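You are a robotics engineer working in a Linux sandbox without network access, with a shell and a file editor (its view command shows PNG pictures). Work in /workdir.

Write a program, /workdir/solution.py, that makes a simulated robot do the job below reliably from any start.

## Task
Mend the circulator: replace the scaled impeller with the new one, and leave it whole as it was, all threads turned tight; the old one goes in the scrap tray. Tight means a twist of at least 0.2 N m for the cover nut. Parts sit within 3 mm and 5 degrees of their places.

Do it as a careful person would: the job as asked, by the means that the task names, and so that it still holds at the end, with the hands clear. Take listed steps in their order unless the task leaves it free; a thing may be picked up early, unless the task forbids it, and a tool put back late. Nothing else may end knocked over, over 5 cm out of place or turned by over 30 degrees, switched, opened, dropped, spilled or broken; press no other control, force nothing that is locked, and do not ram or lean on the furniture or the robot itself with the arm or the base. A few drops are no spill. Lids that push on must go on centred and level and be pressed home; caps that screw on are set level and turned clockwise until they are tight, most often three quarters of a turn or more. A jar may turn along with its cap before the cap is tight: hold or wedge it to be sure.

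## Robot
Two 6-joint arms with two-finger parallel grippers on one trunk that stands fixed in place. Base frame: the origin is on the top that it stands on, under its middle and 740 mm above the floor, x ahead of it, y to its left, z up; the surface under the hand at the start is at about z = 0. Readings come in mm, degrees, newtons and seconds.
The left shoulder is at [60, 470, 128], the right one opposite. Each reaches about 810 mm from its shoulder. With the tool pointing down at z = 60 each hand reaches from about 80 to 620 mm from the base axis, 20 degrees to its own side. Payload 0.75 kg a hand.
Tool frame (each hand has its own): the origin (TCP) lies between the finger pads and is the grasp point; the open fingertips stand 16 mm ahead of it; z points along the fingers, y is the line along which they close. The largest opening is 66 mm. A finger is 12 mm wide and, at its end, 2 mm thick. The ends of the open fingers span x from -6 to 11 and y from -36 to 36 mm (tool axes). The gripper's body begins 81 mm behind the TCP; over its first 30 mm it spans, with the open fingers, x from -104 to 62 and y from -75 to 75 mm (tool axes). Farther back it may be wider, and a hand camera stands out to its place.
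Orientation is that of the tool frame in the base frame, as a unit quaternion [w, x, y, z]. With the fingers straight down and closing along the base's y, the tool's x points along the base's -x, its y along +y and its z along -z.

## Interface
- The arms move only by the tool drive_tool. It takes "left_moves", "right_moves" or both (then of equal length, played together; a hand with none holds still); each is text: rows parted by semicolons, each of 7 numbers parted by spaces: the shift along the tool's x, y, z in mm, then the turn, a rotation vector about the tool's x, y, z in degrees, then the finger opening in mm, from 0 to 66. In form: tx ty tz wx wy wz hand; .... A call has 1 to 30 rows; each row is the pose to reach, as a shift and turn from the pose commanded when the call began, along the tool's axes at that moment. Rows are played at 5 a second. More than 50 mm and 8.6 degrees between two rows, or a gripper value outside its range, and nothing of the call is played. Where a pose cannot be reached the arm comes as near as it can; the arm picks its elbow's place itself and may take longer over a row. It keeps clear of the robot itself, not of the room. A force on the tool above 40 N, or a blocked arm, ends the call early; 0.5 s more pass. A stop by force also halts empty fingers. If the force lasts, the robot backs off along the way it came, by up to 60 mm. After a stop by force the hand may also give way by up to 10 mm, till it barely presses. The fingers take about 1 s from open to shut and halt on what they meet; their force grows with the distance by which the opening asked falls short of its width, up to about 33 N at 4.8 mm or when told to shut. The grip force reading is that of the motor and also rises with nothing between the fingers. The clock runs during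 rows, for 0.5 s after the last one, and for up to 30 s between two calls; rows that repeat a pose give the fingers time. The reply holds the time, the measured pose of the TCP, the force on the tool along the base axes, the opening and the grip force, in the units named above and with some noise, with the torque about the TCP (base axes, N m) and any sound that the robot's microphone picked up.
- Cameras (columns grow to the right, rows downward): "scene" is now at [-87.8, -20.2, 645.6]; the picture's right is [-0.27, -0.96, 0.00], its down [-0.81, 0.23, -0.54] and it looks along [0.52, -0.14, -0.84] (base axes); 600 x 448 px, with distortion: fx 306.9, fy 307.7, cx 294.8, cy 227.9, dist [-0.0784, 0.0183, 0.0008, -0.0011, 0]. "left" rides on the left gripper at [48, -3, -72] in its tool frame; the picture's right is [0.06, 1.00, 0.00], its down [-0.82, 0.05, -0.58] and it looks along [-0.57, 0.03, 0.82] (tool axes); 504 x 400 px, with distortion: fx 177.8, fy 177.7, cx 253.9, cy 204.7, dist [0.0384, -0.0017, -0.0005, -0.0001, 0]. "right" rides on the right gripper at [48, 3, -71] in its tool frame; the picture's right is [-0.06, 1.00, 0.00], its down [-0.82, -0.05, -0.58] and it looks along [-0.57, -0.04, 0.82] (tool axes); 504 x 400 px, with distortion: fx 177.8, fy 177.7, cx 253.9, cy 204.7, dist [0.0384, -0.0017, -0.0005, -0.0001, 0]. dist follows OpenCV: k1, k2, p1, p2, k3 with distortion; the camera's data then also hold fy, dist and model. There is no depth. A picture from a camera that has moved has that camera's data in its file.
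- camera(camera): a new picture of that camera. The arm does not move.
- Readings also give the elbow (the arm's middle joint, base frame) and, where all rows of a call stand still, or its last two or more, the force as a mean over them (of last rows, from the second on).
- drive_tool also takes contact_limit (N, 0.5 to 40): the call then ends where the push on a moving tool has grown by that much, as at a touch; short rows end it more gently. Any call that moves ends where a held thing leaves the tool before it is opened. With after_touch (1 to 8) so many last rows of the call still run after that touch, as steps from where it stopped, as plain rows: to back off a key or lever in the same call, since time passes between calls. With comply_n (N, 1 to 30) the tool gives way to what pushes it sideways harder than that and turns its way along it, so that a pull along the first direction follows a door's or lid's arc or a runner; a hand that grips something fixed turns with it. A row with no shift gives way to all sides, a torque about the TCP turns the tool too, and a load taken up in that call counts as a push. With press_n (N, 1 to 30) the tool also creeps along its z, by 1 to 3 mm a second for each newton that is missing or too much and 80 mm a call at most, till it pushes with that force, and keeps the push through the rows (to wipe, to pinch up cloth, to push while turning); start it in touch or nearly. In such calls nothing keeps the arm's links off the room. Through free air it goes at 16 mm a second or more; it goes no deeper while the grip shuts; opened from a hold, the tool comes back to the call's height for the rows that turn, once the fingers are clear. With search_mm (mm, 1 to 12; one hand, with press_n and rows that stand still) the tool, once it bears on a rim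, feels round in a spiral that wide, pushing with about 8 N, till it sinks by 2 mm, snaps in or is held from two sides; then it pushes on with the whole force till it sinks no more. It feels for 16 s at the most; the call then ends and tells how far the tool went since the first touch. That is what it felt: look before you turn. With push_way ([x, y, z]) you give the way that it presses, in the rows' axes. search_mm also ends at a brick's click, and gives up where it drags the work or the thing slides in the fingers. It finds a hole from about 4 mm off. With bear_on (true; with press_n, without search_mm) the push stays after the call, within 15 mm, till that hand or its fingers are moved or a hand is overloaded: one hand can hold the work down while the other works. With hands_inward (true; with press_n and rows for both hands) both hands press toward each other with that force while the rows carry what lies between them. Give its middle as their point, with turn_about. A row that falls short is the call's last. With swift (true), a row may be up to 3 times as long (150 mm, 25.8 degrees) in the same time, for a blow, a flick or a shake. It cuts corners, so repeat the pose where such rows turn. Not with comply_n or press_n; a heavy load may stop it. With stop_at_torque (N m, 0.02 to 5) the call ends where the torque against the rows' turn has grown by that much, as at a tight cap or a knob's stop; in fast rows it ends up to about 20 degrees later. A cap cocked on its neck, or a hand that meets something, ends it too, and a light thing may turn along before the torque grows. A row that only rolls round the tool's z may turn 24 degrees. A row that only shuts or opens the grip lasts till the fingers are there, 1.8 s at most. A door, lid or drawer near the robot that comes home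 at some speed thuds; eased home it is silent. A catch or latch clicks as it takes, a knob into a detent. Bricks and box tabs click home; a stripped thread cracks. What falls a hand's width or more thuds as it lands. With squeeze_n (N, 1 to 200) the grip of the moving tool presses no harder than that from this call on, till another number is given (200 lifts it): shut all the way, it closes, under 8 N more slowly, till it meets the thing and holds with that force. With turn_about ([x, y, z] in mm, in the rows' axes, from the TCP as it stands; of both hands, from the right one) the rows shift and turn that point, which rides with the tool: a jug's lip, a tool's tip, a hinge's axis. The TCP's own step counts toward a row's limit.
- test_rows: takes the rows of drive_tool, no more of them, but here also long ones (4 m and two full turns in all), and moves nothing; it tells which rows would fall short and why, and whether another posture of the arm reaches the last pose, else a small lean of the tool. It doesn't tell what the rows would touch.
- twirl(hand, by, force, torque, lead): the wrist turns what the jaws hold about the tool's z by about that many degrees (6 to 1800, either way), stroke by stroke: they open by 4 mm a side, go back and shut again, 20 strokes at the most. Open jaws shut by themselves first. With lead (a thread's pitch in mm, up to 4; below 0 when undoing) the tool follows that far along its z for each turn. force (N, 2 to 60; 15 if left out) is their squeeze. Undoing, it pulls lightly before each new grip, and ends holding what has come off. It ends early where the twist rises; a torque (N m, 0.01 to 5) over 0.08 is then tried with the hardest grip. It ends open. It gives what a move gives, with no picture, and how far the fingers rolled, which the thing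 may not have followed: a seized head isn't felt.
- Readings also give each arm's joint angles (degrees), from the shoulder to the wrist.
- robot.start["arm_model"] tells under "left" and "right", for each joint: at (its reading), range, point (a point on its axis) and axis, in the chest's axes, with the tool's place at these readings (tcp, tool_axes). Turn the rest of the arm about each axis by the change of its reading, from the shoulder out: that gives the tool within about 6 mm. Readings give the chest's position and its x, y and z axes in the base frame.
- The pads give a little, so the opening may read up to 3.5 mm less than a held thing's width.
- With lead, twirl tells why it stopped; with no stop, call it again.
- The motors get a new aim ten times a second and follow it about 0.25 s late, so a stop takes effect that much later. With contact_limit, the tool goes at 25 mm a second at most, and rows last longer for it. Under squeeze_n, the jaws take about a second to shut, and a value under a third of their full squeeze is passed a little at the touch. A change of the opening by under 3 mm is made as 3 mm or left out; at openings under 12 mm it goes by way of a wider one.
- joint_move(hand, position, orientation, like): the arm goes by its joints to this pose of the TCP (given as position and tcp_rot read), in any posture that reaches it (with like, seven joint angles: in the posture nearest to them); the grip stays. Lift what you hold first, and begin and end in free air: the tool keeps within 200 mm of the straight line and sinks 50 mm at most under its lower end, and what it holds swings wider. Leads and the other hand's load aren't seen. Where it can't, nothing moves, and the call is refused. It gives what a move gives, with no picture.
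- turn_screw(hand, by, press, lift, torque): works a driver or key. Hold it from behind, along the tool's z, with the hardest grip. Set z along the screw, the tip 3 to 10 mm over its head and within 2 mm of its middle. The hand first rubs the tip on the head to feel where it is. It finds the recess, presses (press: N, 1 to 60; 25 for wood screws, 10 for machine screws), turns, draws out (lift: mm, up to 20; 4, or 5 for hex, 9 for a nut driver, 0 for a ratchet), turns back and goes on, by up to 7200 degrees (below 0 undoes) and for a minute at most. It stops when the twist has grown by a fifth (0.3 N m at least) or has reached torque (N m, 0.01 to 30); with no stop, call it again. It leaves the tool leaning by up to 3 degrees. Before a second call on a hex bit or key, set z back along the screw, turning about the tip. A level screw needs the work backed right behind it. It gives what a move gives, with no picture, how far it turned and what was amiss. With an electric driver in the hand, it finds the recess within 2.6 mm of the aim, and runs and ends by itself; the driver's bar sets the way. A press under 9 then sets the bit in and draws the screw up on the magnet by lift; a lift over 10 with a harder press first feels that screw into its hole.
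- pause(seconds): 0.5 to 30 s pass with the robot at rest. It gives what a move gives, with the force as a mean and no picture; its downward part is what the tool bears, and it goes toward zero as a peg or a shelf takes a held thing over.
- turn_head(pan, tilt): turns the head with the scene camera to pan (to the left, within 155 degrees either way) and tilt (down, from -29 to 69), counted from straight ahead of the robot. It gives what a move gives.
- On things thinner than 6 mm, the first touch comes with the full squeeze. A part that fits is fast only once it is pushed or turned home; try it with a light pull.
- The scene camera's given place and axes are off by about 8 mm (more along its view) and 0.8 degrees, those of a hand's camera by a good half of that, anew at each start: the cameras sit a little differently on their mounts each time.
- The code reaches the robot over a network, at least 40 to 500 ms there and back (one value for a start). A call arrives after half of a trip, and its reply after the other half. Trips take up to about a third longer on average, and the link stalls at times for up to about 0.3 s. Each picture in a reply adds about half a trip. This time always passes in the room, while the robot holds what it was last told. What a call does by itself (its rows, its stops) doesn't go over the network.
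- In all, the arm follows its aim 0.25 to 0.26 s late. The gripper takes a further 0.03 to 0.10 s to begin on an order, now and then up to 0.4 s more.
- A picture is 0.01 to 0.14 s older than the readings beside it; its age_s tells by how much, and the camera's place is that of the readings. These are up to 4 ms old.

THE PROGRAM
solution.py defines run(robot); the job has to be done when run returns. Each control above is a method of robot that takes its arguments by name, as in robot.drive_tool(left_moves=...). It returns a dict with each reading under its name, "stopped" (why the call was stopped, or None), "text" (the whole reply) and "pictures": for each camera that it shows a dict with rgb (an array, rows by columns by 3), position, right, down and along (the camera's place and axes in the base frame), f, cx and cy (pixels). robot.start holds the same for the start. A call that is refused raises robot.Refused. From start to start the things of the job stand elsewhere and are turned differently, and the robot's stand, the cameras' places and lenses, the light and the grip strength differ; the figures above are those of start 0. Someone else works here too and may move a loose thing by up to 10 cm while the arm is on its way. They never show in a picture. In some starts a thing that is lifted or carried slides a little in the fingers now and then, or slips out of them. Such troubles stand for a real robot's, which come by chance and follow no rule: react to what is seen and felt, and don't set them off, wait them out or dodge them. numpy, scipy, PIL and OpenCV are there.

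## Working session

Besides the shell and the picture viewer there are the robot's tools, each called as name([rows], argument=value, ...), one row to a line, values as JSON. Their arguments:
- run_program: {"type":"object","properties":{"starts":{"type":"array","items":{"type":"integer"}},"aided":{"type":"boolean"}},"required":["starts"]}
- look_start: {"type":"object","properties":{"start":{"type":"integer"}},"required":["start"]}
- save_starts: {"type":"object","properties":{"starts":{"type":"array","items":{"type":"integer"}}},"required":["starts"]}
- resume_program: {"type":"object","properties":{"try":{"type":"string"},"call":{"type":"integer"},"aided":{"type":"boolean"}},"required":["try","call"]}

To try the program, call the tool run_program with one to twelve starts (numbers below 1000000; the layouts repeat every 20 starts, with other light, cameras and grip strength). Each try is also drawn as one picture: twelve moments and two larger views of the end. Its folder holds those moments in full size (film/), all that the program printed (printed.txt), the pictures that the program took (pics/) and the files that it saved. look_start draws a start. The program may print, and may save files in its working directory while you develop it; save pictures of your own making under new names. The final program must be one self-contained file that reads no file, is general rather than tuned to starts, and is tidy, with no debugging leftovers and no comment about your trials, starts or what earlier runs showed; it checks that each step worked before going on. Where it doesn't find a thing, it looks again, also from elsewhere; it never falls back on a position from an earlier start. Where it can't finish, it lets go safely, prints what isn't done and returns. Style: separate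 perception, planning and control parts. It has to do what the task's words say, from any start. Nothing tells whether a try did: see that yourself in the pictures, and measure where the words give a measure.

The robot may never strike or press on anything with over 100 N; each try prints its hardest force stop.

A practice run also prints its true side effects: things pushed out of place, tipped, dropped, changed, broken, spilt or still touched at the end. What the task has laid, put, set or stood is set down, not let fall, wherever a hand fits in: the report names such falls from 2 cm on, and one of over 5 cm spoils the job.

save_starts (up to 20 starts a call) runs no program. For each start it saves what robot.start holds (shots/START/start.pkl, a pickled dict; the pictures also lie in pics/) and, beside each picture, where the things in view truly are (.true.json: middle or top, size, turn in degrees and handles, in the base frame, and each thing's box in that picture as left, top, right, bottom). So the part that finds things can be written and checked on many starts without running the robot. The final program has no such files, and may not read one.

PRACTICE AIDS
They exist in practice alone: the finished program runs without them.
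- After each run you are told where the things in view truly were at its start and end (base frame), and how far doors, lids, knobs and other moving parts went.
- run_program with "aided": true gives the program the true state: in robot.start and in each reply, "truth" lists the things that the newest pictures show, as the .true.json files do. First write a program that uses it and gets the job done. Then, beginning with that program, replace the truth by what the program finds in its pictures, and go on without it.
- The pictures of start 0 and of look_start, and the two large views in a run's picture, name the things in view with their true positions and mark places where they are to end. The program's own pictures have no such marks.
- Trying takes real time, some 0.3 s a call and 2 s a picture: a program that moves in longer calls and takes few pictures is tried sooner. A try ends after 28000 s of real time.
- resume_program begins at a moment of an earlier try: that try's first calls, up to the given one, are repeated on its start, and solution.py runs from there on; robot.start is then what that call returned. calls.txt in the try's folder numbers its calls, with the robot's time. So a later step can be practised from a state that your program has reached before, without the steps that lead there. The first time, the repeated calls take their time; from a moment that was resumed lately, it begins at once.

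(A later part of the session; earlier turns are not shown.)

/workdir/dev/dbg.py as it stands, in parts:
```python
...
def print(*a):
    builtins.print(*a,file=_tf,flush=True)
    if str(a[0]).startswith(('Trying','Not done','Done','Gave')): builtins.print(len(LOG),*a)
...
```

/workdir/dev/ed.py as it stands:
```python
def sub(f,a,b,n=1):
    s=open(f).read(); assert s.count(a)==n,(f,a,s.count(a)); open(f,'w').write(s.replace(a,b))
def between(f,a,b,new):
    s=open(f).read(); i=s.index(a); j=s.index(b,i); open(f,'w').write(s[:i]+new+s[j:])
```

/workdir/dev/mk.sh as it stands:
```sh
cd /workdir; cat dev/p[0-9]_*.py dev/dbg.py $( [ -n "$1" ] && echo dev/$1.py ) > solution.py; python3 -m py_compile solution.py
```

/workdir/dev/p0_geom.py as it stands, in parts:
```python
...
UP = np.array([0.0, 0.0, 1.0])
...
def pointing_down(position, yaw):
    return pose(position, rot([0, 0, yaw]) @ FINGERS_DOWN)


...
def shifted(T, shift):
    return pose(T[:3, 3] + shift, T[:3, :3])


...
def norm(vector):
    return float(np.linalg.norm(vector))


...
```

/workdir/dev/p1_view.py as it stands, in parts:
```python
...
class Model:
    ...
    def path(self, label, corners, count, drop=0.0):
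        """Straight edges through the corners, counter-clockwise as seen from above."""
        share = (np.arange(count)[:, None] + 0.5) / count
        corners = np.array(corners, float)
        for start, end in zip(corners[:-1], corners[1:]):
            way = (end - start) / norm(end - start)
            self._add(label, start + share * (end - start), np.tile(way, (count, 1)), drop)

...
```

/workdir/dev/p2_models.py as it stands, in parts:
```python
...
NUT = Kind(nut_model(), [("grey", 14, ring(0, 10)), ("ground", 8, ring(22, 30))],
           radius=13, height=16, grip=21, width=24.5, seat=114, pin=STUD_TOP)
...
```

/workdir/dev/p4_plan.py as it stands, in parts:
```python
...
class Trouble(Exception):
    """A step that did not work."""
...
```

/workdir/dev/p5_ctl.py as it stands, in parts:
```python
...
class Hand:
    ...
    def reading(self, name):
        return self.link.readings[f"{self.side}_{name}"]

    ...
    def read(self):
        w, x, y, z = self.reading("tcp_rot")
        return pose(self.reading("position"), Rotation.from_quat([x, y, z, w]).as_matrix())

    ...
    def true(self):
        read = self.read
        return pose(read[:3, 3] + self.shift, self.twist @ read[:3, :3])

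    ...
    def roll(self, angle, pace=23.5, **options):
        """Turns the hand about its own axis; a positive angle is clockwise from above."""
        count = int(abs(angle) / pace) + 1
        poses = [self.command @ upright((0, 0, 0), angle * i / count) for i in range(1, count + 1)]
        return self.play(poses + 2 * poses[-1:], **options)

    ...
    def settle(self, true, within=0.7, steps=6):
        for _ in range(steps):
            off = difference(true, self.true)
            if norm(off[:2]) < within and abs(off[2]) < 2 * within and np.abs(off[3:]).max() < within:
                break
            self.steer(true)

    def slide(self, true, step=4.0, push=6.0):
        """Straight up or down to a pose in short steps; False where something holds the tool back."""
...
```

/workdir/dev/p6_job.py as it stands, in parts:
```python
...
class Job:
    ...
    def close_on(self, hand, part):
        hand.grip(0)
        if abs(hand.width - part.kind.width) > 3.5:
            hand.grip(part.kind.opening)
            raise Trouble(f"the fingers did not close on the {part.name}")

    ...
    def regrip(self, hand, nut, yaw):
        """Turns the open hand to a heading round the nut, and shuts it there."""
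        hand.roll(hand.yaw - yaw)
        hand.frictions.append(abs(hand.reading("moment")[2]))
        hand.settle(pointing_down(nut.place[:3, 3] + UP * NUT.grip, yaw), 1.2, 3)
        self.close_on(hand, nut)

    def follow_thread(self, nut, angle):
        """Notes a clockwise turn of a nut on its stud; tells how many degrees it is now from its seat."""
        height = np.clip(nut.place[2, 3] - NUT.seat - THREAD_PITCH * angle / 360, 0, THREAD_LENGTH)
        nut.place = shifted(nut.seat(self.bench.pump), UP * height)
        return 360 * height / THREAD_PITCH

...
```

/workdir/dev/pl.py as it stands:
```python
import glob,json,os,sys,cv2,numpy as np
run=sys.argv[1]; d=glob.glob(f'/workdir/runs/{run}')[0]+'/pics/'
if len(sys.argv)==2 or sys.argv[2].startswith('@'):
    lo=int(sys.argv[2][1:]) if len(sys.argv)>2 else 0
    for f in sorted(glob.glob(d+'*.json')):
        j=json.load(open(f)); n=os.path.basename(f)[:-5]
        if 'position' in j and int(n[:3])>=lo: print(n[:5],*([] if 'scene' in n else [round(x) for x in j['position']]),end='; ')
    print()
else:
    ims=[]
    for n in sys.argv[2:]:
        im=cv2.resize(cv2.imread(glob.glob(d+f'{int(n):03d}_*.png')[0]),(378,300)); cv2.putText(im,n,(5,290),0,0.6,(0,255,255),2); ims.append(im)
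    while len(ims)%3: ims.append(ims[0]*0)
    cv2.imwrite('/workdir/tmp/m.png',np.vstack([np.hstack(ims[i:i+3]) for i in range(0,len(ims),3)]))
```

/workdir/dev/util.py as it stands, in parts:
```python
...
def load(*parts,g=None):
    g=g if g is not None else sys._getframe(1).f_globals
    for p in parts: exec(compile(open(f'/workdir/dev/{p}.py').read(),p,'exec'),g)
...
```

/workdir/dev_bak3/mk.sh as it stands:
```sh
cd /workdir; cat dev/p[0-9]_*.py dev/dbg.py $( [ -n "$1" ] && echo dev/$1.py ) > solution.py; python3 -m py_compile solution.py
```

```bash
cd /workdir && python3 dev/slides.py 011 012 013 014 | grep -v '^01._start[0-9]*$' | cut -c1-150; python3 - <<'P'
import cv2,numpy as np,glob
def g(run,n): 
    im=cv2.resize(cv2.imread(glob.glob(f'/workdir/runs/019_start{run}/pics/{n:03d}_*.png')[0]),(330,262)); cv2.putText(im,f'{run} {n}',(5,255),0,0.5,(0,255,255),1); return im
rows=[[g(73019,n) for n in (346,348,367,369)],[g(73100,n) for n in (349,351,359,364)],[g(73712,270),g(73712,273),g(73814,279),g(73814,281)]]
cv2.imwrite('/workdir/tmp/m.png',np.vstack([np.hstack(r) for r in rows]))
P
```

```text
    381 cover nut [ -3.9   1.7 -15.8]->[ -5.5   0.5 -19.8] tilt 1->3 at [272.5 155.5 168.8]
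    213 cover nut [  2.5  -0.7 -13.5]->[  0.1   0.1 -13.5] tilt 11->1 at [294.9 536.9 269.5]
    254 cover nut [  1.1   2.5 -13.6]->[  2.1  -1.  -14.5] tilt 4->15 at [192.9 461.  183.5]
    256 cover nut [  2.1  -1.  -14.5]->[11.9 -1.3 -8.5] tilt 15->49 at [227.1 396.3 416.5]
    258 cover nut [11.9 -1.3 -8.5]->[  7.6  -6.7 -13.7] tilt 49->37 at [200.4 461.7 478.7]
    261 cover nut [  7.8  -3.3 -12.2]->[  2.    1.2 -14.5] tilt 37->2 at [250.  368.8 416.5]
    296 cover nut [  0.6   0.4 -13.9]->[ 0.  -0.7 -8.7] tilt 1->0 at [345.  354.7  16.7]
    297 cover nut [ 0.  -0.7 -8.7]->[-1.   0.1 -8.5] tilt 0->8 at [342.  352.9  17.5]
    353 pump cover [ -1.7 -10.  -10.6]->[ -7.4  -5.7 -11.2] tilt 1->8 at [152.4  95.7 148.2]
    203 pump cover [ -2.2 -10.   -8.6]->[ -2.4 -10.  -27.9] tilt 0->1 at [122.4   9.  163.9]
    205 pump cover EMPTY at [103.5  29.8 181.8]
    235 pump cover [-3.  -9.8 -9. ]->[ -1.6 -10.  -21.2] tilt 0->3 at [129.6 228.   47.2]
    295 new impeller [ -5.9  10.  -14.4]->[ -5.9  11.5 -20.6] tilt 0->3 at [131.9 -15.5 153.6]
    202 pump cover [-2.3 -9.9 -7.2]->[ -2.5 -11.4 -28.4] tilt 0->1 at [ 60.5 241.4  60.4]
    239 scaled impeller EMPTY at [155.3 -65.6  82.7]
    170 pump cover EMPTY at [163.3 146.4  66.7]
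    166 pump cover [  0.5   1.2 -11. ]->[ -0.3   1.  -18.4] tilt 0->1 at [ 220.3 -101.   155.4]
    286 new impeller [ 1.9  5.5 -9.5]->[  2.8   5.3 -14.6] tilt 1->2 at [129.2 -86.3  34.6]
    395 new impeller [ -4.8  -6.6 -16.1]->[ -6.8  -5.9 -16.6] tilt 11->1 at [329.8  58.9 156.6]
    248 scaled impeller EMPTY at [290.2 -38.8  87.4]
    404 pump cover [  3.7   5.6 -11.2]->[  5.7   6.4 -11.5] tilt 6->1 at [163.3  92.6 171.5]
```

View /workdir/tmp/m.png

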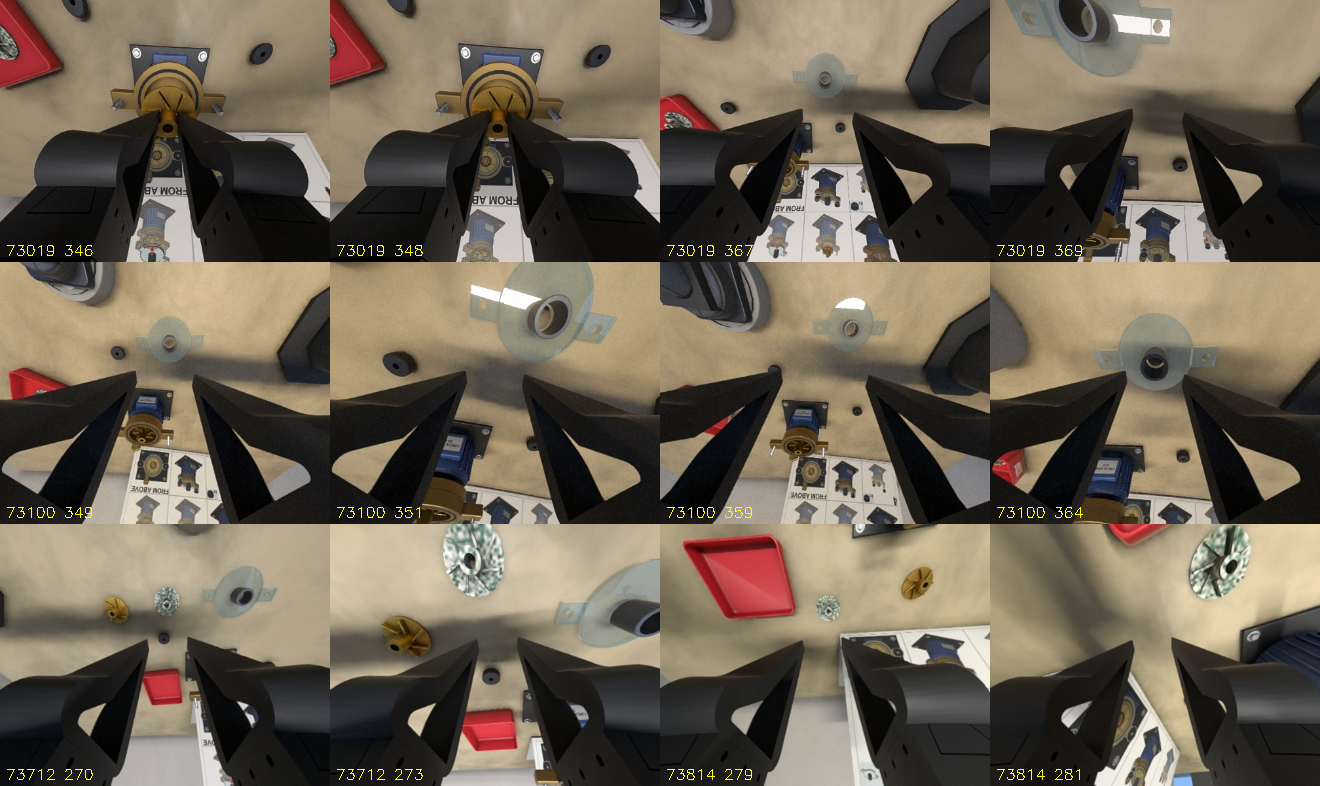

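```bash
cd /workdir && grep -vn " s drive_tool$\| s camera$\| s turn_head$" runs/019_start73019/calls.txt | head; python3 - <<'P'
import glob,json,os
L=[l.split() for l in open('/workdir/runs/019_start73019/calls.txt')]
pics=sorted(os.path.basename(f)[:-4] for f in glob.glob('/workdir/runs/019_start73019/pics/*.png'))[3:]
cams=[l for l in L if l[3]=='camera']
for p,c in zip(pics,cams):
    j=json.load(open(f'/workdir/runs/019_start73019/pics/{p}.json'))
    if int(p[:3])<370: print(p[:5],'call',c[0],c[1],[round(x) for x in j['position']],end=' | ')
P
ls runs/019_start73019/film
```

```text
003_l call 3 5.0 [204, 440, 410] | 007_r call 6 11.5 [203, -444, 412] | 009_s call 8 14.0 [-91, 0, 640] | 012_l call 10 22.6 [212, 97, 272] | 017_l call 13 38.1 [312, 139, 232] | 081_s call 61 138.7 [-91, 0, 640] | 083_l call 63 143.2 [220, 191, 119] | 097_l call 75 158.3 [220, 194, 118] | 102_l call 79 169.9 [315, 24, 238] | 126_l call 100 204.0 [312, 22, 237] | 184_s call 151 303.8 [-91, 0, 640] | 186_l call 153 311.7 [177, 20, 116] | 204_l call 170 333.4 [175, 16, 120] | 208_l call 173 339.5 [221, 91, 239] | 226_s call 190 361.0 [-91, 0, 640] | 228_l call 192 366.4 [54, 189, 133] | 246_l call 209 388.3 [50, 190, 136] | 249_l call 212 393.1 [216, 95, 217] | 263_s call 225 409.5 [-91, 0, 640] | 265_l call 227 416.6 [54, -68, 124] | 281_l call 242 436.4 [51, -72, 125] | 284_r call 245 447.1 [192, 15, 273] | 288_r call 248 455.4 [53, -77, 271] | 290_r call 250 458.0 [54, -69, 142] | 301_r call 261 474.2 [173, -177, 229] | 303_r call 263 477.3 [177, -174, 136] | 319_r call 278 495.9 [179, -174, 134] | 321_r call 280 498.3 [176, -172, 232] | 326_l call 284 507.6 [91, 64, 269] | 328_l call 286 514.2 [186, 61, 142] | 346_l call 303 541.7 [218, 94, 236] | 348_l call 305 543.9 [220, 92, 220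] | 364_l call 320 563.2 [220, 94, 219] | 367_l call 323 567.6 [53, 194, 270] | 369_l call 325 570.4 [51, 187, 146] | 00_0s.png
01_44s.png
02_89s.png
03_129s.png
04_176s.png
05_248s.png
06_361s.png
07_480s.png
08_593s.png
09_694s.png
10_858s.png
11_992s.png
```

```bash
cd /workdir && sed -n 76,104p runs/019_start73019/calls.txt | awk '{printf "%s:%s(+%.1f) ",$1,substr($4,1,1),$2-p; p=$2}'; echo; sed -n 11,30p runs/019_start73019/calls.txt | awk '{printf "%s:%s(+%.1f) ",$1,substr($4,1,1),$2-p; p=$2}'; sh dev/mk.sh; python3 dev/pl.py 019_start73019 102 126 17
```

```text
76:d(+159.6) 77:d(+7.1) 78:d(+2.9) 79:c(+0.3) 80:d(+1.5) 81:d(+1.5) 82:d(+1.3) 83:d(+1.4) 84:d(+1.2) 85:d(+1.3) 86:d(+1.2) 87:d(+1.5) 88:d(+1.4) 89:d(+3.8) 90:d(+1.3) 91:d(+3.9) 92:d(+1.4) 93:d(+1.9) 94:d(+1.3) 95:d(+1.8) 96:d(+1.6) 97:d(+1.5) 98:d(+1.3) 99:d(+1.7) 100:c(+0.3) 101:d(+1.4) 102:d(+1.3) 103:d(+1.2) 104:d(+1.3) 
11:d(+31.3) 12:d(+6.5) 13:c(+0.3) 14:d(+1.8) 15:d(+1.5) 16:d(+1.2) 17:d(+1.2) 18:d(+1.2) 19:d(+1.3) 20:d(+1.2) 21:d(+1.5) 22:d(+1.4) 23:d(+3.9) 24:d(+1.2) 25:d(+3.9) 26:d(+1.2) 27:d(+1.5) 28:d(+3.8) 29:d(+1.3) 30:d(+3.8) 
```

run_program(starts=[73019], aided=true)

```text
start 73019: the program ran to its end; ended at 997 s after 559 calls; force stops 0; side effects: none; picture: runs/020_start73019/film.png
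truly, at the start (base frame, mm): new impeller middle [140.0, 68.0, 13.0], turned 162.0 degrees; pump cover middle [270.0, 100.0, 124.0], turned -90.0 degrees; cover nut middle [270.0, 156.0, 122.0], turned -90.0 degrees; cover nut middle [270.0, 44.0, 122.0], turned -90.0 degrees; scaled impeller middle [270.0, 100.0, 105.0], turned -90.0 degrees; scrap tray top [224.0, -167.0, 4.0], turned -71.0 degrees; leaflet middle [472.0, 220.0, 133.0], turned -87.0 degrees; scrap tray middle [224.0, -167.0, 15.0], turned -71.0 degrees
truly, at the end (base frame, mm): new impeller middle [270.0, 100.0, 105.0], turned -11.0 degrees; pump cover middle [271.0, 100.0, 124.0], turned -90.0 degrees; cover nut middle [270.0, 156.0, 122.0], turned -53.0 degrees; cover nut middle [270.0, 44.0, 122.0], turned -53.0 degrees; scaled impeller middle [224.0, -167.0, 17.0], turned -72.0 degrees; scrap tray top [224.0, -167.0, 4.0], turned -71.0 degrees; leaflet middle [472.0, 220.0, 133.0], turned -87.0 degrees; scrap tray middle [224.0, -167.0, 15.0], turned -71.0 degrees
240 Trying again: the scaled impeller slipped out of the fingers.
560 Done: the new impeller is in, the nuts are tight and the old impeller is in the scrap tray.
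```

```bash
cd /workdir && cat > solution.py <<'P'
def run(robot):
    s = robot.start
    print({k: s[k] for k in s if k.startswith('left_') or k in ('stopped', 'time')})
    print([l for l in s.get('text', '').split('\n') if l.strip() and not l.startswith(('left_', 'right', 'chest', 'head', 'time'))])
P
```

```text
(no output)
```

resume_program(try="019_start73019", call=91)

```text
start 73019: the program ran to its end; ended at 191 s after 0 calls; force stops 0; side effects: mend cover is still touched; mend nut is still touched; picture: runs/021_start73019/film.png
truly, at the start (base frame, mm): new impeller middle [140.0, 68.0, 13.0], turned 162.0 degrees; pump cover middle [270.0, 100.0, 124.0], turned -90.0 degrees; cover nut middle [270.0, 156.0, 122.0], turned -90.0 degrees; cover nut middle [270.0, 44.0, 122.0], turned -90.0 degrees; scaled impeller middle [270.0, 100.0, 105.0], turned -90.0 degrees; scrap tray top [224.0, -167.0, 4.0], turned -71.0 degrees; leaflet middle [472.0, 220.0, 133.0], turned -87.0 degrees; scrap tray middle [224.0, -167.0, 15.0], turned -71.0 degrees
truly, at the end (base frame, mm): new impeller middle [140.0, 68.0, 13.0], turned 162.0 degrees; pump cover middle [271.0, 99.0, 124.0], turned -90.0 degrees; cover nut middle [221.0, 243.0, 8.0], turned 61.0 degrees; cover nut middle [270.0, 44.0, 123.0], turned 144.0 degrees; scaled impeller middle [270.0, 100.0, 105.0], turned -90.0 degrees; scrap tray top [224.0, -167.0, 4.0], turned -71.0 degrees; scrap tray middle [224.0, -167.0, 15.0], turned -71.0 degrees; leaflet middle [472.0, 220.0, 133.0], turned -87.0 degrees
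{'stopped': None, 'time': 191.2, 'left_position': [239.9, 36.6, 127.6], 'left_tcp_rot': [-0.01, 0.973, -0.229, -0.015], 'left_wrist_force': [-9.5, 0.9, 8.0], 'left_mean force': [-10.61, 2.2, 7.45], 'left_moment': [0.01, -0.05, 0.73], 'left_width': 43.2, 'left_grip_force': 2.0, 'left_joint angles': [67.2, 24.7, 0.0, 74.5, 0.7, 82.6, -139.5], 'left_elbow': [130.1, 304.1, 376.0]}
["left joints allow a turn about the tool's z of: [30.0, -310.0]"]
```

resume_program(try="019_start73019", call=92)

```text
start 73019: the program ran to its end; ended at 193 s after 0 calls; force stops 0; side effects: mend cover is still touched; mend nut is still touched; picture: runs/022_start73019/film.png
truly, at the start (base frame, mm): new impeller middle [140.0, 68.0, 13.0], turned 162.0 degrees; pump cover middle [270.0, 100.0, 124.0], turned -90.0 degrees; cover nut middle [270.0, 156.0, 122.0], turned -90.0 degrees; cover nut middle [270.0, 44.0, 122.0], turned -90.0 degrees; scaled impeller middle [270.0, 100.0, 105.0], turned -90.0 degrees; scrap tray top [224.0, -167.0, 4.0], turned -71.0 degrees; leaflet middle [472.0, 220.0, 133.0], turned -87.0 degrees; scrap tray middle [224.0, -167.0, 15.0], turned -71.0 degrees
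truly, at the end (base frame, mm): new impeller middle [140.0, 68.0, 13.0], turned 162.0 degrees; pump cover middle [271.0, 99.0, 124.0], turned -90.0 degrees; cover nut middle [221.0, 243.0, 8.0], turned 61.0 degrees; cover nut middle [270.0, 44.0, 123.0], turned 144.0 degrees; scaled impeller middle [270.0, 100.0, 105.0], turned -90.0 degrees; scrap tray top [224.0, -167.0, 4.0], turned -71.0 degrees; scrap tray middle [224.0, -167.0, 15.0], turned -71.0 degrees; leaflet middle [472.0, 220.0, 133.0], turned -87.0 degrees
{'stopped': None, 'time': 192.6, 'left_position': [239.7, 36.9, 127.7], 'left_tcp_rot': [-0.009, 0.972, -0.236, -0.016], 'left_wrist_force': [-13.8, 6.7, -5.4], 'left_moment': [-0.2, -0.04, 0.72], 'left_width': 43.2, 'left_grip_force': 1.1, 'left_joint angles': [67.1, 24.7, 0.0, 74.5, 0.8, 82.6, -140.3], 'left_elbow': [129.9, 305.1, 376.1]}
["left joints allow a turn about the tool's z of: [30.0, -310.0]"]
```

resume_program(try="019_start73019", call=93)

```text
start 73019: the program ran to its end; ended at 195 s after 0 calls; force stops 1, the hardest at 40 N; side effects: mend cover is still touched; mend nut is still touched; picture: runs/023_start73019/film.png
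truly, at the start (base frame, mm): new impeller middle [140.0, 68.0, 13.0], turned 162.0 degrees; pump cover middle [270.0, 100.0, 124.0], turned -90.0 degrees; cover nut middle [270.0, 156.0, 122.0], turned -90.0 degrees; cover nut middle [270.0, 44.0, 122.0], turned -90.0 degrees; scaled impeller middle [270.0, 100.0, 105.0], turned -90.0 degrees; scrap tray top [224.0, -167.0, 4.0], turned -71.0 degrees; leaflet middle [472.0, 220.0, 133.0], turned -87.0 degrees; scrap tray middle [224.0, -167.0, 15.0], turned -71.0 degrees
truly, at the end (base frame, mm): new impeller middle [140.0, 68.0, 13.0], turned 162.0 degrees; pump cover middle [271.0, 99.0, 124.0], turned -90.0 degrees; cover nut middle [221.0, 243.0, 8.0], turned 61.0 degrees; cover nut middle [270.0, 44.0, 123.0], turned 144.0 degrees; scaled impeller middle [270.0, 100.0, 105.0], turned -90.0 degrees; scrap tray top [224.0, -167.0, 4.0], turned -71.0 degrees; scrap tray middle [224.0, -167.0, 15.0], turned -71.0 degrees; leaflet middle [472.0, 220.0, 133.0], turned -87.0 degrees
{'stopped': 'stopped in row 5 (left hand): the force on the tool passed its limit at 40 N (the readings are from after the stop); the commanded pose is now the measured one', 'time': 194.5, 'left_position': [239.5, 37.0, 127.9], 'left_tcp_rot': [-0.009, 0.971, -0.239, -0.018], 'left_wrist_force': [2.8, -5.9, 2.9], 'left_moment': [0.0, 0.06, 0.08], 'left_width': 43.2, 'left_grip_force': 0.9, 'left_joint angles': [67.1, 24.7, 0.0, 74.5, 1.0, 82.8, -140.8], 'left_elbow': [129.9, 305.1, 376.1]}
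["left joints allow a turn about the tool's z of: [30.0, -310.0]", 'stops so far: 1, the hardest at 40 N', 'stopped in row 5 (left hand): the force on the tool passed its limit at 40 N (the readings are from after the stop); the commanded pose is now the measured one']
```

```bash
cd /workdir && cp dev/solution_v2.py solution.py; grep -n "unscrew\|sweep_for" runs/020_start73019/trace.txt | head; grep -n "^  !" runs/020_start73019/trace.txt | cut -c1-250 | head
```

```text
17:[11 t22]  unscrew left cover nut[269. 153. 114.]
18:   10   sweep_for left cover nut[269. 153. 114.] -> (-201.6,88.4) at [260.3  99.4 200.5] -5 w66.1 F[-5.1, 10.7, -3.3]
34:[81 t164]  unscrew left cover nut[269.  41. 114.]
35:   80   sweep_for left cover nut[269.  41. 114.] -> (-209.1,80.9) at [221.  238.1  46.5] 85 w42.6 F[-2.0, 0.0, -6.5]
206:   400   sweep_for left cover nut[269. 153. 120.] -> (-201.6,88.4) at [268.5 153.3 141.6] -2 w42.3 F[-0.6, 1.2, 1.6]
243:   495   sweep_for left cover nut[269.  41. 120.] -> (-209.1,80.9) at [268.4  40.4 141.3] 1 w42.6 F[3.0, -4.0, 4.1]
108:  ! 239 444.8 ['stopped in row 2 (right hand): the held thing left the tool; the commanded pose is now the measured one']
```

```bash
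cd /workdir && python3 - <<'P'
import pickle,numpy as np
np.set_printoptions(precision=1,suppress=True,linewidth=200)
L=pickle.load(open('runs/020_start73019/log.pkl','rb'))
for i in list(range(83,106)):
    n,k,r=L[i]
    if 'left_position' in r: print(i,n[:5],len(k.get('left_moves','').split(';')),k.get('left_moves','').split(';')[-1],'|',r['left_position'],r['left_joint angles'][-1],r['left_wrist_force'],r['left_moment'][2],r['left_width'])
P
sed -n 34,42p runs/020_start73019/trace.txt | cut -c1-200
cat > solution.py <<'P'
def run(robot):
    s = robot.start
    print({k[5:]: s[k] for k in s if k.startswith('left_')}, s['stopped'])
P
```

```text
83 drive 11  -27.99 41.50 19.54 0.00 -0.00 73.03 42.50 | [273.0, 41.3, 165.2] -140.9 [2.4, -1.7, 3.8] 0.17 42.6
85 drive 2  -4.82 4.76 6.27 0.11 -0.86 1.00 42.50 | [266.7, 38.9, 157.8] -141.6 [0.6, -1.8, 4.6] 0.12 42.6
86 drive 3  4.13 -3.50 -15.87 -1.10 1.53 -1.21 42.50 | [266.3, 40.0, 158.6] -141.6 [-0.4, 1.0, -5.2] -0.1 42.6
87 drive 2  1.01 -2.26 2.57 -0.13 -0.04 -0.63 42.50 | [268.9, 38.9, 159.0] -141.4 [4.4, -8.8, 0.0] -0.14 42.6
88 drive 3  -0.55 -1.47 10.31 0.38 -0.33 -0.17 42.50 | [269.2, 39.5, 152.5] -141.1 [4.7, -11.6, 3.2] -0.17 42.6
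89 drive 3  -1.32 0.51 17.34 0.95 -1.15 0.85 42.50 | [268.9, 40.2, 144.2] -141.1 [-0.5, -1.3, 4.1] 0.1 42.6
90 drive 2  0.69 -0.82 8.00 0.34 0.10 -0.07 42.50 | [270.5, 40.2, 135.9] -141.1 [1.2, -1.9, 3.3] 0.05 42.6
91 drive 3  -1.63 0.62 -9.96 -1.35 0.93 -0.13 42.50 | [269.1, 40.6, 133.6] -141.1 [4.7, -11.5, 0.7] 0.05 42.6
92 drive 3  0.00 0.00 0.00 -0.00 -0.00 0.07 42.50 | [269.0, 40.8, 133.7] -141.1 [5.9, -13.2, 2.1] 0.08 42.6
93 drive 1 -0.00 0.00 0.00 0.00 0.00 0.00 0.00 | [268.2, 40.6, 132.9] -141.1 [4.8, -12.1, -0.1] 0.17 24.9
94 drive 15  0.00 0.00 0.00 -0.00 0.00 70.00 0.00 | [268.6, 40.9, 133.6] 148.2 [5.3, -12.2, 0.0] -0.15 24.9
95 drive 1 0.00 -0.00 0.00 -0.00 -0.00 -0.00 42.50 | [268.0, 42.0, 133.7] 148.3 [3.0, -6.1, -0.6] -0.12 42.9
96 drive 15  0.00 -0.00 0.00 0.00 -0.00 -70.44 42.50 | [268.8, 42.9, 134.4] -140.6 [1.8, -4.4, -1.6] 0.12 42.9
97 drive 2  0.73 6.20 7.15 0.18 -0.24 1.09 42.50 | [269.4, 39.9, 133.5] -141.0 [-5.0, 11.8, -2.2] 0.09 42.9
98 drive 1 -0.00 -0.00 0.00 -0.00 0.00 0.00 0.00 | [269.9, 39.7, 133.6] -141.5 [-2.8, 6.6, -0.6] 0.13 24.1
99 drive 15  0.00 -0.00 0.00 -0.00 0.00 70.00 0.00 | [268.5, 39.2, 134.0] 148.0 [-4.0, 9.8, 0.7] -0.13 24.1
100 drive 1 0.00 0.00 0.00 0.00 0.00 -0.00 42.50 | [268.5, 38.7, 134.1] 148.0 [-3.2, 7.2, -2.1] -0.07 42.0
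101 drive 15  -0.00 -0.00 0.00 0.00 -0.00 -70.76 42.50 | [268.6, 38.0, 133.3] -140.4 [-2.9, 5.1, 0.3] 0.16 42.0
102 drive 3  -3.94 -4.20 -9.05 0.06 0.26 0.98 42.50 | [267.8, 41.0, 135.5] -141.3 [6.3, -13.0, 2.0] 0.15 42.0
103 drive 2  6.45 -1.46 7.17 0.31 -0.45 -0.81 42.50 | [269.1, 41.1, 135.6] -141.5 [-5.3, 10.7, -3.1] -0.02 42.0
104 drive 1 -0.00 -0.00 0.00 0.00 0.00 0.00 0.00 | [269.0, 40.2, 135.9] -141.5 [-2.9, 5.4, 0.1] 0.13 24.6
105 drive 15  -0.00 0.00 0.00 0.00 0.00 70.00 0.00 | [268.5, 40.0, 136.4] 147.9 [-4.4, 8.4, 1.2] -0.16 24.6
[81 t164]  unscrew left cover nut[269.  41. 114.]
   80   sweep_for left cover nut[269.  41. 114.] -> (-209.1,80.9) at [221.  238.1  46.5] 85 w42.6 F[-2.0, 0.0, -6.5]
   83   travel left [269.  41.] 160.0 -209.1 -> None at [272.5  41.5 165.6] -208 w42.6 F[2.4, -1.7, 3.8]
      fit_pump 84 0.83 n308 d[-0.5 -0.5 -0.7] [0.  0.1 0.2]
   91   slide [268.9  40.9 135. ]@151 8 -> True at [268.9  41.3 134.8] -209 w42.6 F[4.7, -11.5, 0.7]
   134   slide [268.   40.8 148.9]@80 4 -> True at [268.4  40.6 148.8] 80 w24.4 F[-0.1, 2.3, -5.0]
   137   slide [268.4  40.6 161. ]@80 6 10 -> True at [268.3  39.9 162.2] 80 w24.4 F[1.8, -6.9, -2.5]
   138  spot . None 0.8 -> [ 220. -171.    0.]@110 
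      fit_standing 138 0.88 n119 d[-0.4 -0.7 -0.1] [-0.   0.1 -0. ]
```

resume_program(try="019_start73019", call=88)

```text
start 73019: the program ran to its end; ended at 182 s after 0 calls; force stops 0; side effects: mend nut is still touched; picture: runs/024_start73019/film.png
truly, at the start (base frame, mm): new impeller middle [140.0, 68.0, 13.0], turned 162.0 degrees; pump cover middle [270.0, 100.0, 124.0], turned -90.0 degrees; cover nut middle [270.0, 156.0, 122.0], turned -90.0 degrees; cover nut middle [270.0, 44.0, 122.0], turned -90.0 degrees; scaled impeller middle [270.0, 100.0, 105.0], turned -90.0 degrees; scrap tray top [224.0, -167.0, 4.0], turned -71.0 degrees; leaflet middle [472.0, 220.0, 133.0], turned -87.0 degrees; scrap tray middle [224.0, -167.0, 15.0], turned -71.0 degrees
truly, at the end (base frame, mm): new impeller middle [140.0, 68.0, 13.0], turned 162.0 degrees; pump cover middle [270.0, 100.0, 124.0], turned -90.0 degrees; cover nut middle [221.0, 243.0, 8.0], turned 61.0 degrees; cover nut middle [270.0, 44.0, 122.0], turned -90.0 degrees; scaled impeller middle [270.0, 100.0, 105.0], turned -90.0 degrees; scrap tray top [224.0, -167.0, 4.0], turned -71.0 degrees; scrap tray middle [224.0, -167.0, 15.0], turned -71.0 degrees; leaflet middle [472.0, 220.0, 133.0], turned -87.0 degrees
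{'position': [268.4, 40.6, 130.7], 'tcp_rot': [-0.003, 0.975, -0.223, 0.009], 'wrist_force': [1.2, 0.4, 2.7], 'mean force': [0.25, 1.04, 2.8], 'moment': [-0.19, 0.27, -0.11], 'width': 24.9, 'grip_force': 33.4, 'joint angles': [64.5, 24.7, 0.0, 73.9, -1.0, 81.0, -141.2], 'elbow': [137.1, 308.1, 376.0]} None
```

resume_program(try="019_start73019", call=90)

```text
start 73019: the program ran to its end; ended at 187 s after 0 calls; force stops 0; side effects: none; picture: runs/025_start73019/film.png
truly, at the start (base frame, mm): new impeller middle [140.0, 68.0, 13.0], turned 162.0 degrees; pump cover middle [270.0, 100.0, 124.0], turned -90.0 degrees; cover nut middle [270.0, 156.0, 122.0], turned -90.0 degrees; cover nut middle [270.0, 44.0, 122.0], turned -90.0 degrees; scaled impeller middle [270.0, 100.0, 105.0], turned -90.0 degrees; scrap tray top [224.0, -167.0, 4.0], turned -71.0 degrees; leaflet middle [472.0, 220.0, 133.0], turned -87.0 degrees; scrap tray middle [224.0, -167.0, 15.0], turned -71.0 degrees
truly, at the end (base frame, mm): new impeller middle [140.0, 68.0, 13.0], turned 162.0 degrees; pump cover middle [270.0, 100.0, 124.0], turned -90.0 degrees; cover nut middle [221.0, 243.0, 8.0], turned 61.0 degrees; cover nut middle [270.0, 44.0, 123.0], turned -160.0 degrees; scaled impeller middle [270.0, 100.0, 105.0], turned -90.0 degrees; scrap tray top [224.0, -167.0, 4.0], turned -71.0 degrees; scrap tray middle [224.0, -167.0, 15.0], turned -71.0 degrees; leaflet middle [472.0, 220.0, 133.0], turned -87.0 degrees
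{'position': [268.6, 40.9, 128.9], 'tcp_rot': [0.008, -0.67, 0.743, -0.004], 'wrist_force': [2.0, -2.0, 1.9], 'mean force': [-0.64, 2.72, 1.47], 'moment': [0.01, 0.04, -0.05], 'width': 42.9, 'grip_force': 0.1, 'joint angles': [64.5, 24.9, 0.0, 74.1, -1.0, 80.9, 148.8], 'elbow': [137.1, 307.1, 375.0]} None
```

```bash
cd /workdir && cp dev/solution_v2.py solution.py
```

```text
(no output)
```

```bash
cd /workdir/dev && python3 - <<'P'
from ed import *
between('p6_job.py','    def regrip(','    def follow_thread(','''    def regrip(self, hand, nut, yaw):
        """Turns the open hand to a heading round the nut, clear of the cover, and shuts it there."""
        grasp = pointing_down(nut.place[:3, 3] + UP * NUT.grip, yaw)
        hand.keep_above(grasp[2, 3])
        stopped = hand.roll(hand.yaw - yaw)
        if stopped or norm(hand.true[:2, 3] - grasp[:2, 3]) > 9:
            raise Trouble("the open fingers caught on the pump")
        hand.frictions.append(abs(hand.reading("moment")[2]))
        hand.settle(grasp, 1.2, 3)
        hand.keep_above(grasp[2, 3])
        self.close_on(hand, nut)

''')
s=open('p5_ctl.py').read().rstrip('\n')+'''

    def keep_above(self, z):
        """Lifts the hand where it has sagged below a height."""
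        if self.true[2, 3] < z - 2.5:
            self.slide(shifted(self.true, UP * (z + 0.5 - self.true[2, 3])))
'''
open('p5_ctl.py','w').write(s)
P
cd ..; grep -h DROP runs/014_*/printed.txt | cut -c1-140; grep -n "held thing left" runs/0[12]*/trace.txt | wc -l; python3 - <<'P'
import pickle,glob
L=pickle.load(open('runs/020_start73019/log.pkl','rb'))
for n,k,r in L[243:250]:
    t=r.get('truth') or []; t=t['things'] if isinstance(t,dict) else t
    x=[x for x in t if x['name']=='scaled impeller']
    if x: print(x); break
P
```

```text
173 DROP cover from [ -0.  -2. 163.] -> (array([ -1.,  -8., 125.]), 0)
280 DROP new impeller from [-54. -98. 112.] -> (array([ -65., -112.,   13.]), 0)
491 DROP cover nut from [-96. -59.  80.] -> (array([-156.,  -50.,    8.]), 180)
141 DROP cover nut from [-139.  -68.   24.] -> (array([-132.,  -66.,    8.]), 0)
155 DROP cover nut from [-139.  -69.   32.] -> (array([-134.,  -70.,    8.]), 0)
216 DROP cover from [269. -44.  64.] -> (array([241., -43.,  18.]), 0)
249 DROP scaled impeller from [ 21. -51. 191.] -> (array([ 24., -36., 119.]), 0)
138 DROP cover nut from [-42. -17. 192.] -> (array([-170.,  -37.,   13.]), 90)
302 DROP new impeller from [  0.   0. 162.] -> (array([ -2.,  11., 123.]), 9)
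303 DROP cover from [  0.   1. 167.] -> (array([ -3.,  -2., 124.]), 0)
75 DROP cover nut from [-40. 149.  22.] -> (array([-34., 148.,   8.]), 0)
192 DROP cover from [-112.   57.  182.] -> (array([-100.,   55.,   18.]), 0)
224 DROP scaled impeller from [-87.  11. 168.] -> (array([-85.,  14.,  33.]), 90)
138 DROP cover nut from [ 23. -93. 166.] -> (array([-57., 133.,   8.]), 0)
244 DROP new impeller from [  16. -114.  158.] -> (array([  19., -119.,   13.]), 0)
180 DROP cover from [ -1.   0. 139.] -> (array([ -2.,  -8., 125.]), 0)
190 DROP cover from [-130.   24.  178.] -> (array([-124.,   15.,   18.]), 0)
252 DROP scaled impeller from [-179. -103.   52.] -> (array([-181., -109.,   13.]), 0)
356 DROP new impeller from [-96. -54. 102.] -> (array([-109.,  -70.,   17.]), 11)
484 DROP cover nut from [  0.  77. 181.] -> (array([ 1., 89.,  8.]), 0)
329 DROP new impeller from [ -2.   3. 120.] -> (array([ -0.,   5., 105.]), 0)
397 DROP cover from [ -6.   3. 130.] -> (array([  1.,   6., 124.]), 0)
413 DROP cover from [ -6.  -1. 167.] -> (array([ -1.,   4., 124.]), 0)
489 DROP cover nut from [ -9. 157.  41.] -> (array([-10., 164.,   8.]), 0)
606 DROP cover nut from [ -23. -142.   90.] -> (array([ -15., -128.,   13.]), 90)
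69 DROP cover nut from [ 12.  78. 181.] -> (array([ 54., 156.,   8.]), 180)
141 DROP cover nut from [-120. -108.   23.] -> (array([-116., -105.,    8.]), 0)
191 DROP cover from [ 258. -199.   37.] -> (array([ 261., -196.,   18.]), 0)
238 DROP scaled impeller from [  94. -244.   46.] -> (array([  98., -245.,   17.]), 0)
317 DROP cover from [ 187. -185.  102.] -> (array([ 209., -202.,   18.]), 0)
358 DROP cover from [ -3.   1. 145.] -> (array([ -1.,   3., 124.]), 0)
363 DROP cover from [ -3.   4. 161.] -> (array([ -0.,   3., 124.]), 0)
5
[{'name': 'scaled impeller', 'centre': [102.0, -70.0, 13.0], 'size': [52.0, 52.0, 26.0], 'yaw': -94.0, 'tilt': 0, 'foot_top_z': [0.0, 26.0]}]
```

```bash
cd /workdir && python3 - <<'P'
import cv2,numpy as np,pickle
def crop(f,box): 
    im=cv2.imread(f); x0,y0,x1,y1=box; return cv2.resize(im[y0:y1,x0:x1],(400,400),interpolation=cv2.INTER_CUBIC)
cv2.imwrite('tmp/m.png',np.hstack([crop('runs/018_start52919/pics/273_right.png',(394,85,504,195)),crop('runs/019_start73610/pics/275_right.png',(205,115,315,225)),crop('runs/019_start73712/pics/273_right.png',(80,115,190,225))]))
s=pickle.load(open('shots/0/start.pkl','rb')); print(s['arm_model']['left']['range'],s['arm_model']['right']['range'])
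P
cat dev/p3_find.py | sed -n 1,3p; grep -c "" dev/p*_*.py
```

```text
[[-175.0, 175.0], [-104.0, 70.0], [0.0, 0.0], [2.0, 178.0], [-175.0, 175.0], [-105.0, 126.0], [-175.0, 175.0]] [[-175.0, 175.0], [-104.0, 70.0], [0.0, 0.0], [2.0, 178.0], [-175.0, 175.0], [-105.0, 126.0], [-175.0, 175.0]]
# ======================================================================================
# Perception, part 3: finding things, roughly by their colours and finely by their edges.
# ======================================================================================
dev/p0_geom.py:94
dev/p1_view.py:244
dev/p2_models.py:153
dev/p3_find.py:215
dev/p4_plan.py:250
dev/p5_ctl.py:212
dev/p6_job.py:567
```

View /workdir/tmp/m.png

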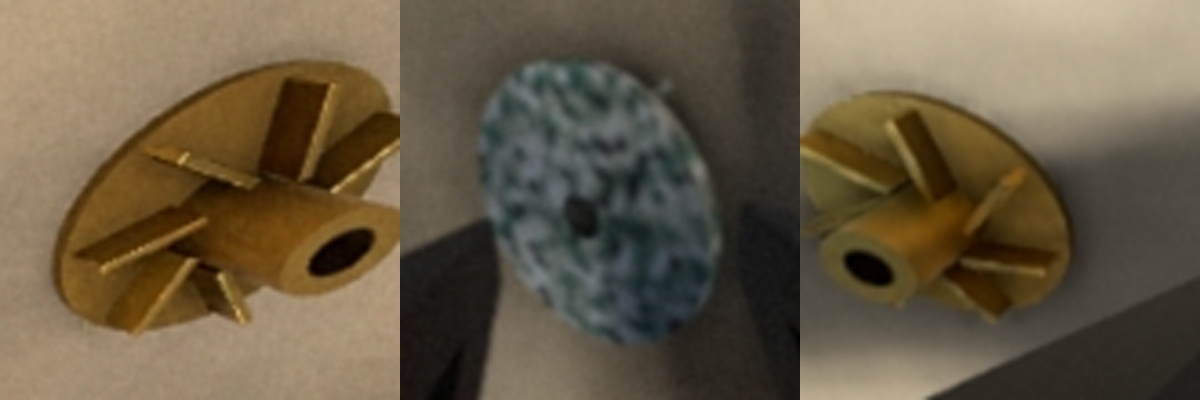

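```bash
cd /workdir && for d in runs/014_*; do echo "$(basename $d): $(cut -c1-75 $d/printed.txt | grep -v 'dropped by\|Not done' | sed 's/Trying again: the//; s/array//; s/from.*->//' | awk '{$1=""; if($0!=p) printf "%s |",$0; p=$0}')"; done | cut -c1-520
```

```text
014_start3000:  DROP cover (([ -1., -8., 125.]), 0) | DROP new impeller (([ -65., -112., 13.] | new impeller is not seen standing under the fingers. | DROP cover nut (([-156., -50., 8.]), | Trying again: a cover nut does not get tight. | Gave up: the cover nut did not get to the pump. |
014_start3001:  DROP cover nut (([-132., -66., 8.] | DROP cover nut (([-134., -70., 8.] | Done: the new impeller is in, the nuts are tight and the old impeller i |
014_start3002:  DROP cover (([241., -43., 18.]), 0) | DROP scaled impeller (([ 24., -36., 119.] | re is no room for the fingers round the scaled impelle | scaled impeller was not found. | Gave up: the scaled impeller did not get to the tray. |
014_start3003:  DROP cover nut (([-170., -37., 13.]), | DROP new impeller (([ -2., 11., 123.]), | new impeller was not found. | Gave up: the new impeller did not get to the pump. |
014_start3005:  DROP cover (([ -3., -2., 124.]), 0) | Done: the new impeller is in, the nuts are tight and the old impeller i |
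014_start3008:  DROP cover nut (([-34., 148., 8.]), 0) | DROP cover (([-100., 55., 18.]), 0 | DROP scaled impeller (([-85., 14., 33.] | scaled impeller was not found. | Gave up: the scaled impeller did not get to the tray. |
014_start3010:  DROP cover nut (([-57., 133., 8.]), 0) | DROP new impeller (([ 19., -119., 1 | Done: the new impeller is in, the nuts are tight and the old impeller i |
014_start3012:  DROP cover (([ -2., -8., 125.]), 0) | DROP cover (([-124., 15., 18.]), 0 | DROP scaled impeller (([-181., -109., | DROP new impeller (([-109., -70., 17.] | DROP cover nut (([ 1., 89., 8.]), 0) | re is no room for the fingers round the cover nut. | Gave up: the cover nut did not get to the pump. |
014_start3014:  scaled impeller slipped out of the fingers. | DROP new impeller (([ -0., 5., 105.]), | DROP cover (([ 1., 6., 124.]), 0) | DROP cover (([ -1., 4., 124.]), 0) | DROP cover nut (([-10., 164., 8.]), 0) | DROP cover nut (([ -15., -128., 13.] | cover nut is not seen standing under the fingers. | cover nut was not found. | re is no room for the fingers round the cover nut. | cover nut was not found. | Gave up: the cover nut did not get to the pump. |
014_start3016:  DROP cover nut (([ 54., 156., 8.]), 180) | DROP cover nut (([-116., -105., 8.] | DROP cover (([ 261., -196., 18.]), 0 | DROP scaled impeller (([ 98., -245., | cover is not seen standing under the fingers. | DROP cover (([ 209., -202., 18.]), 0 | DROP cover (([ -1., 3., 124.]), 0) | DROP cover (([ -0., 3., 124.]), 0) | fingers did not close on the cover nut. | Trying again: a cover nut does not get tight. | Gave up: the cover nut did not get to the pump. |
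```

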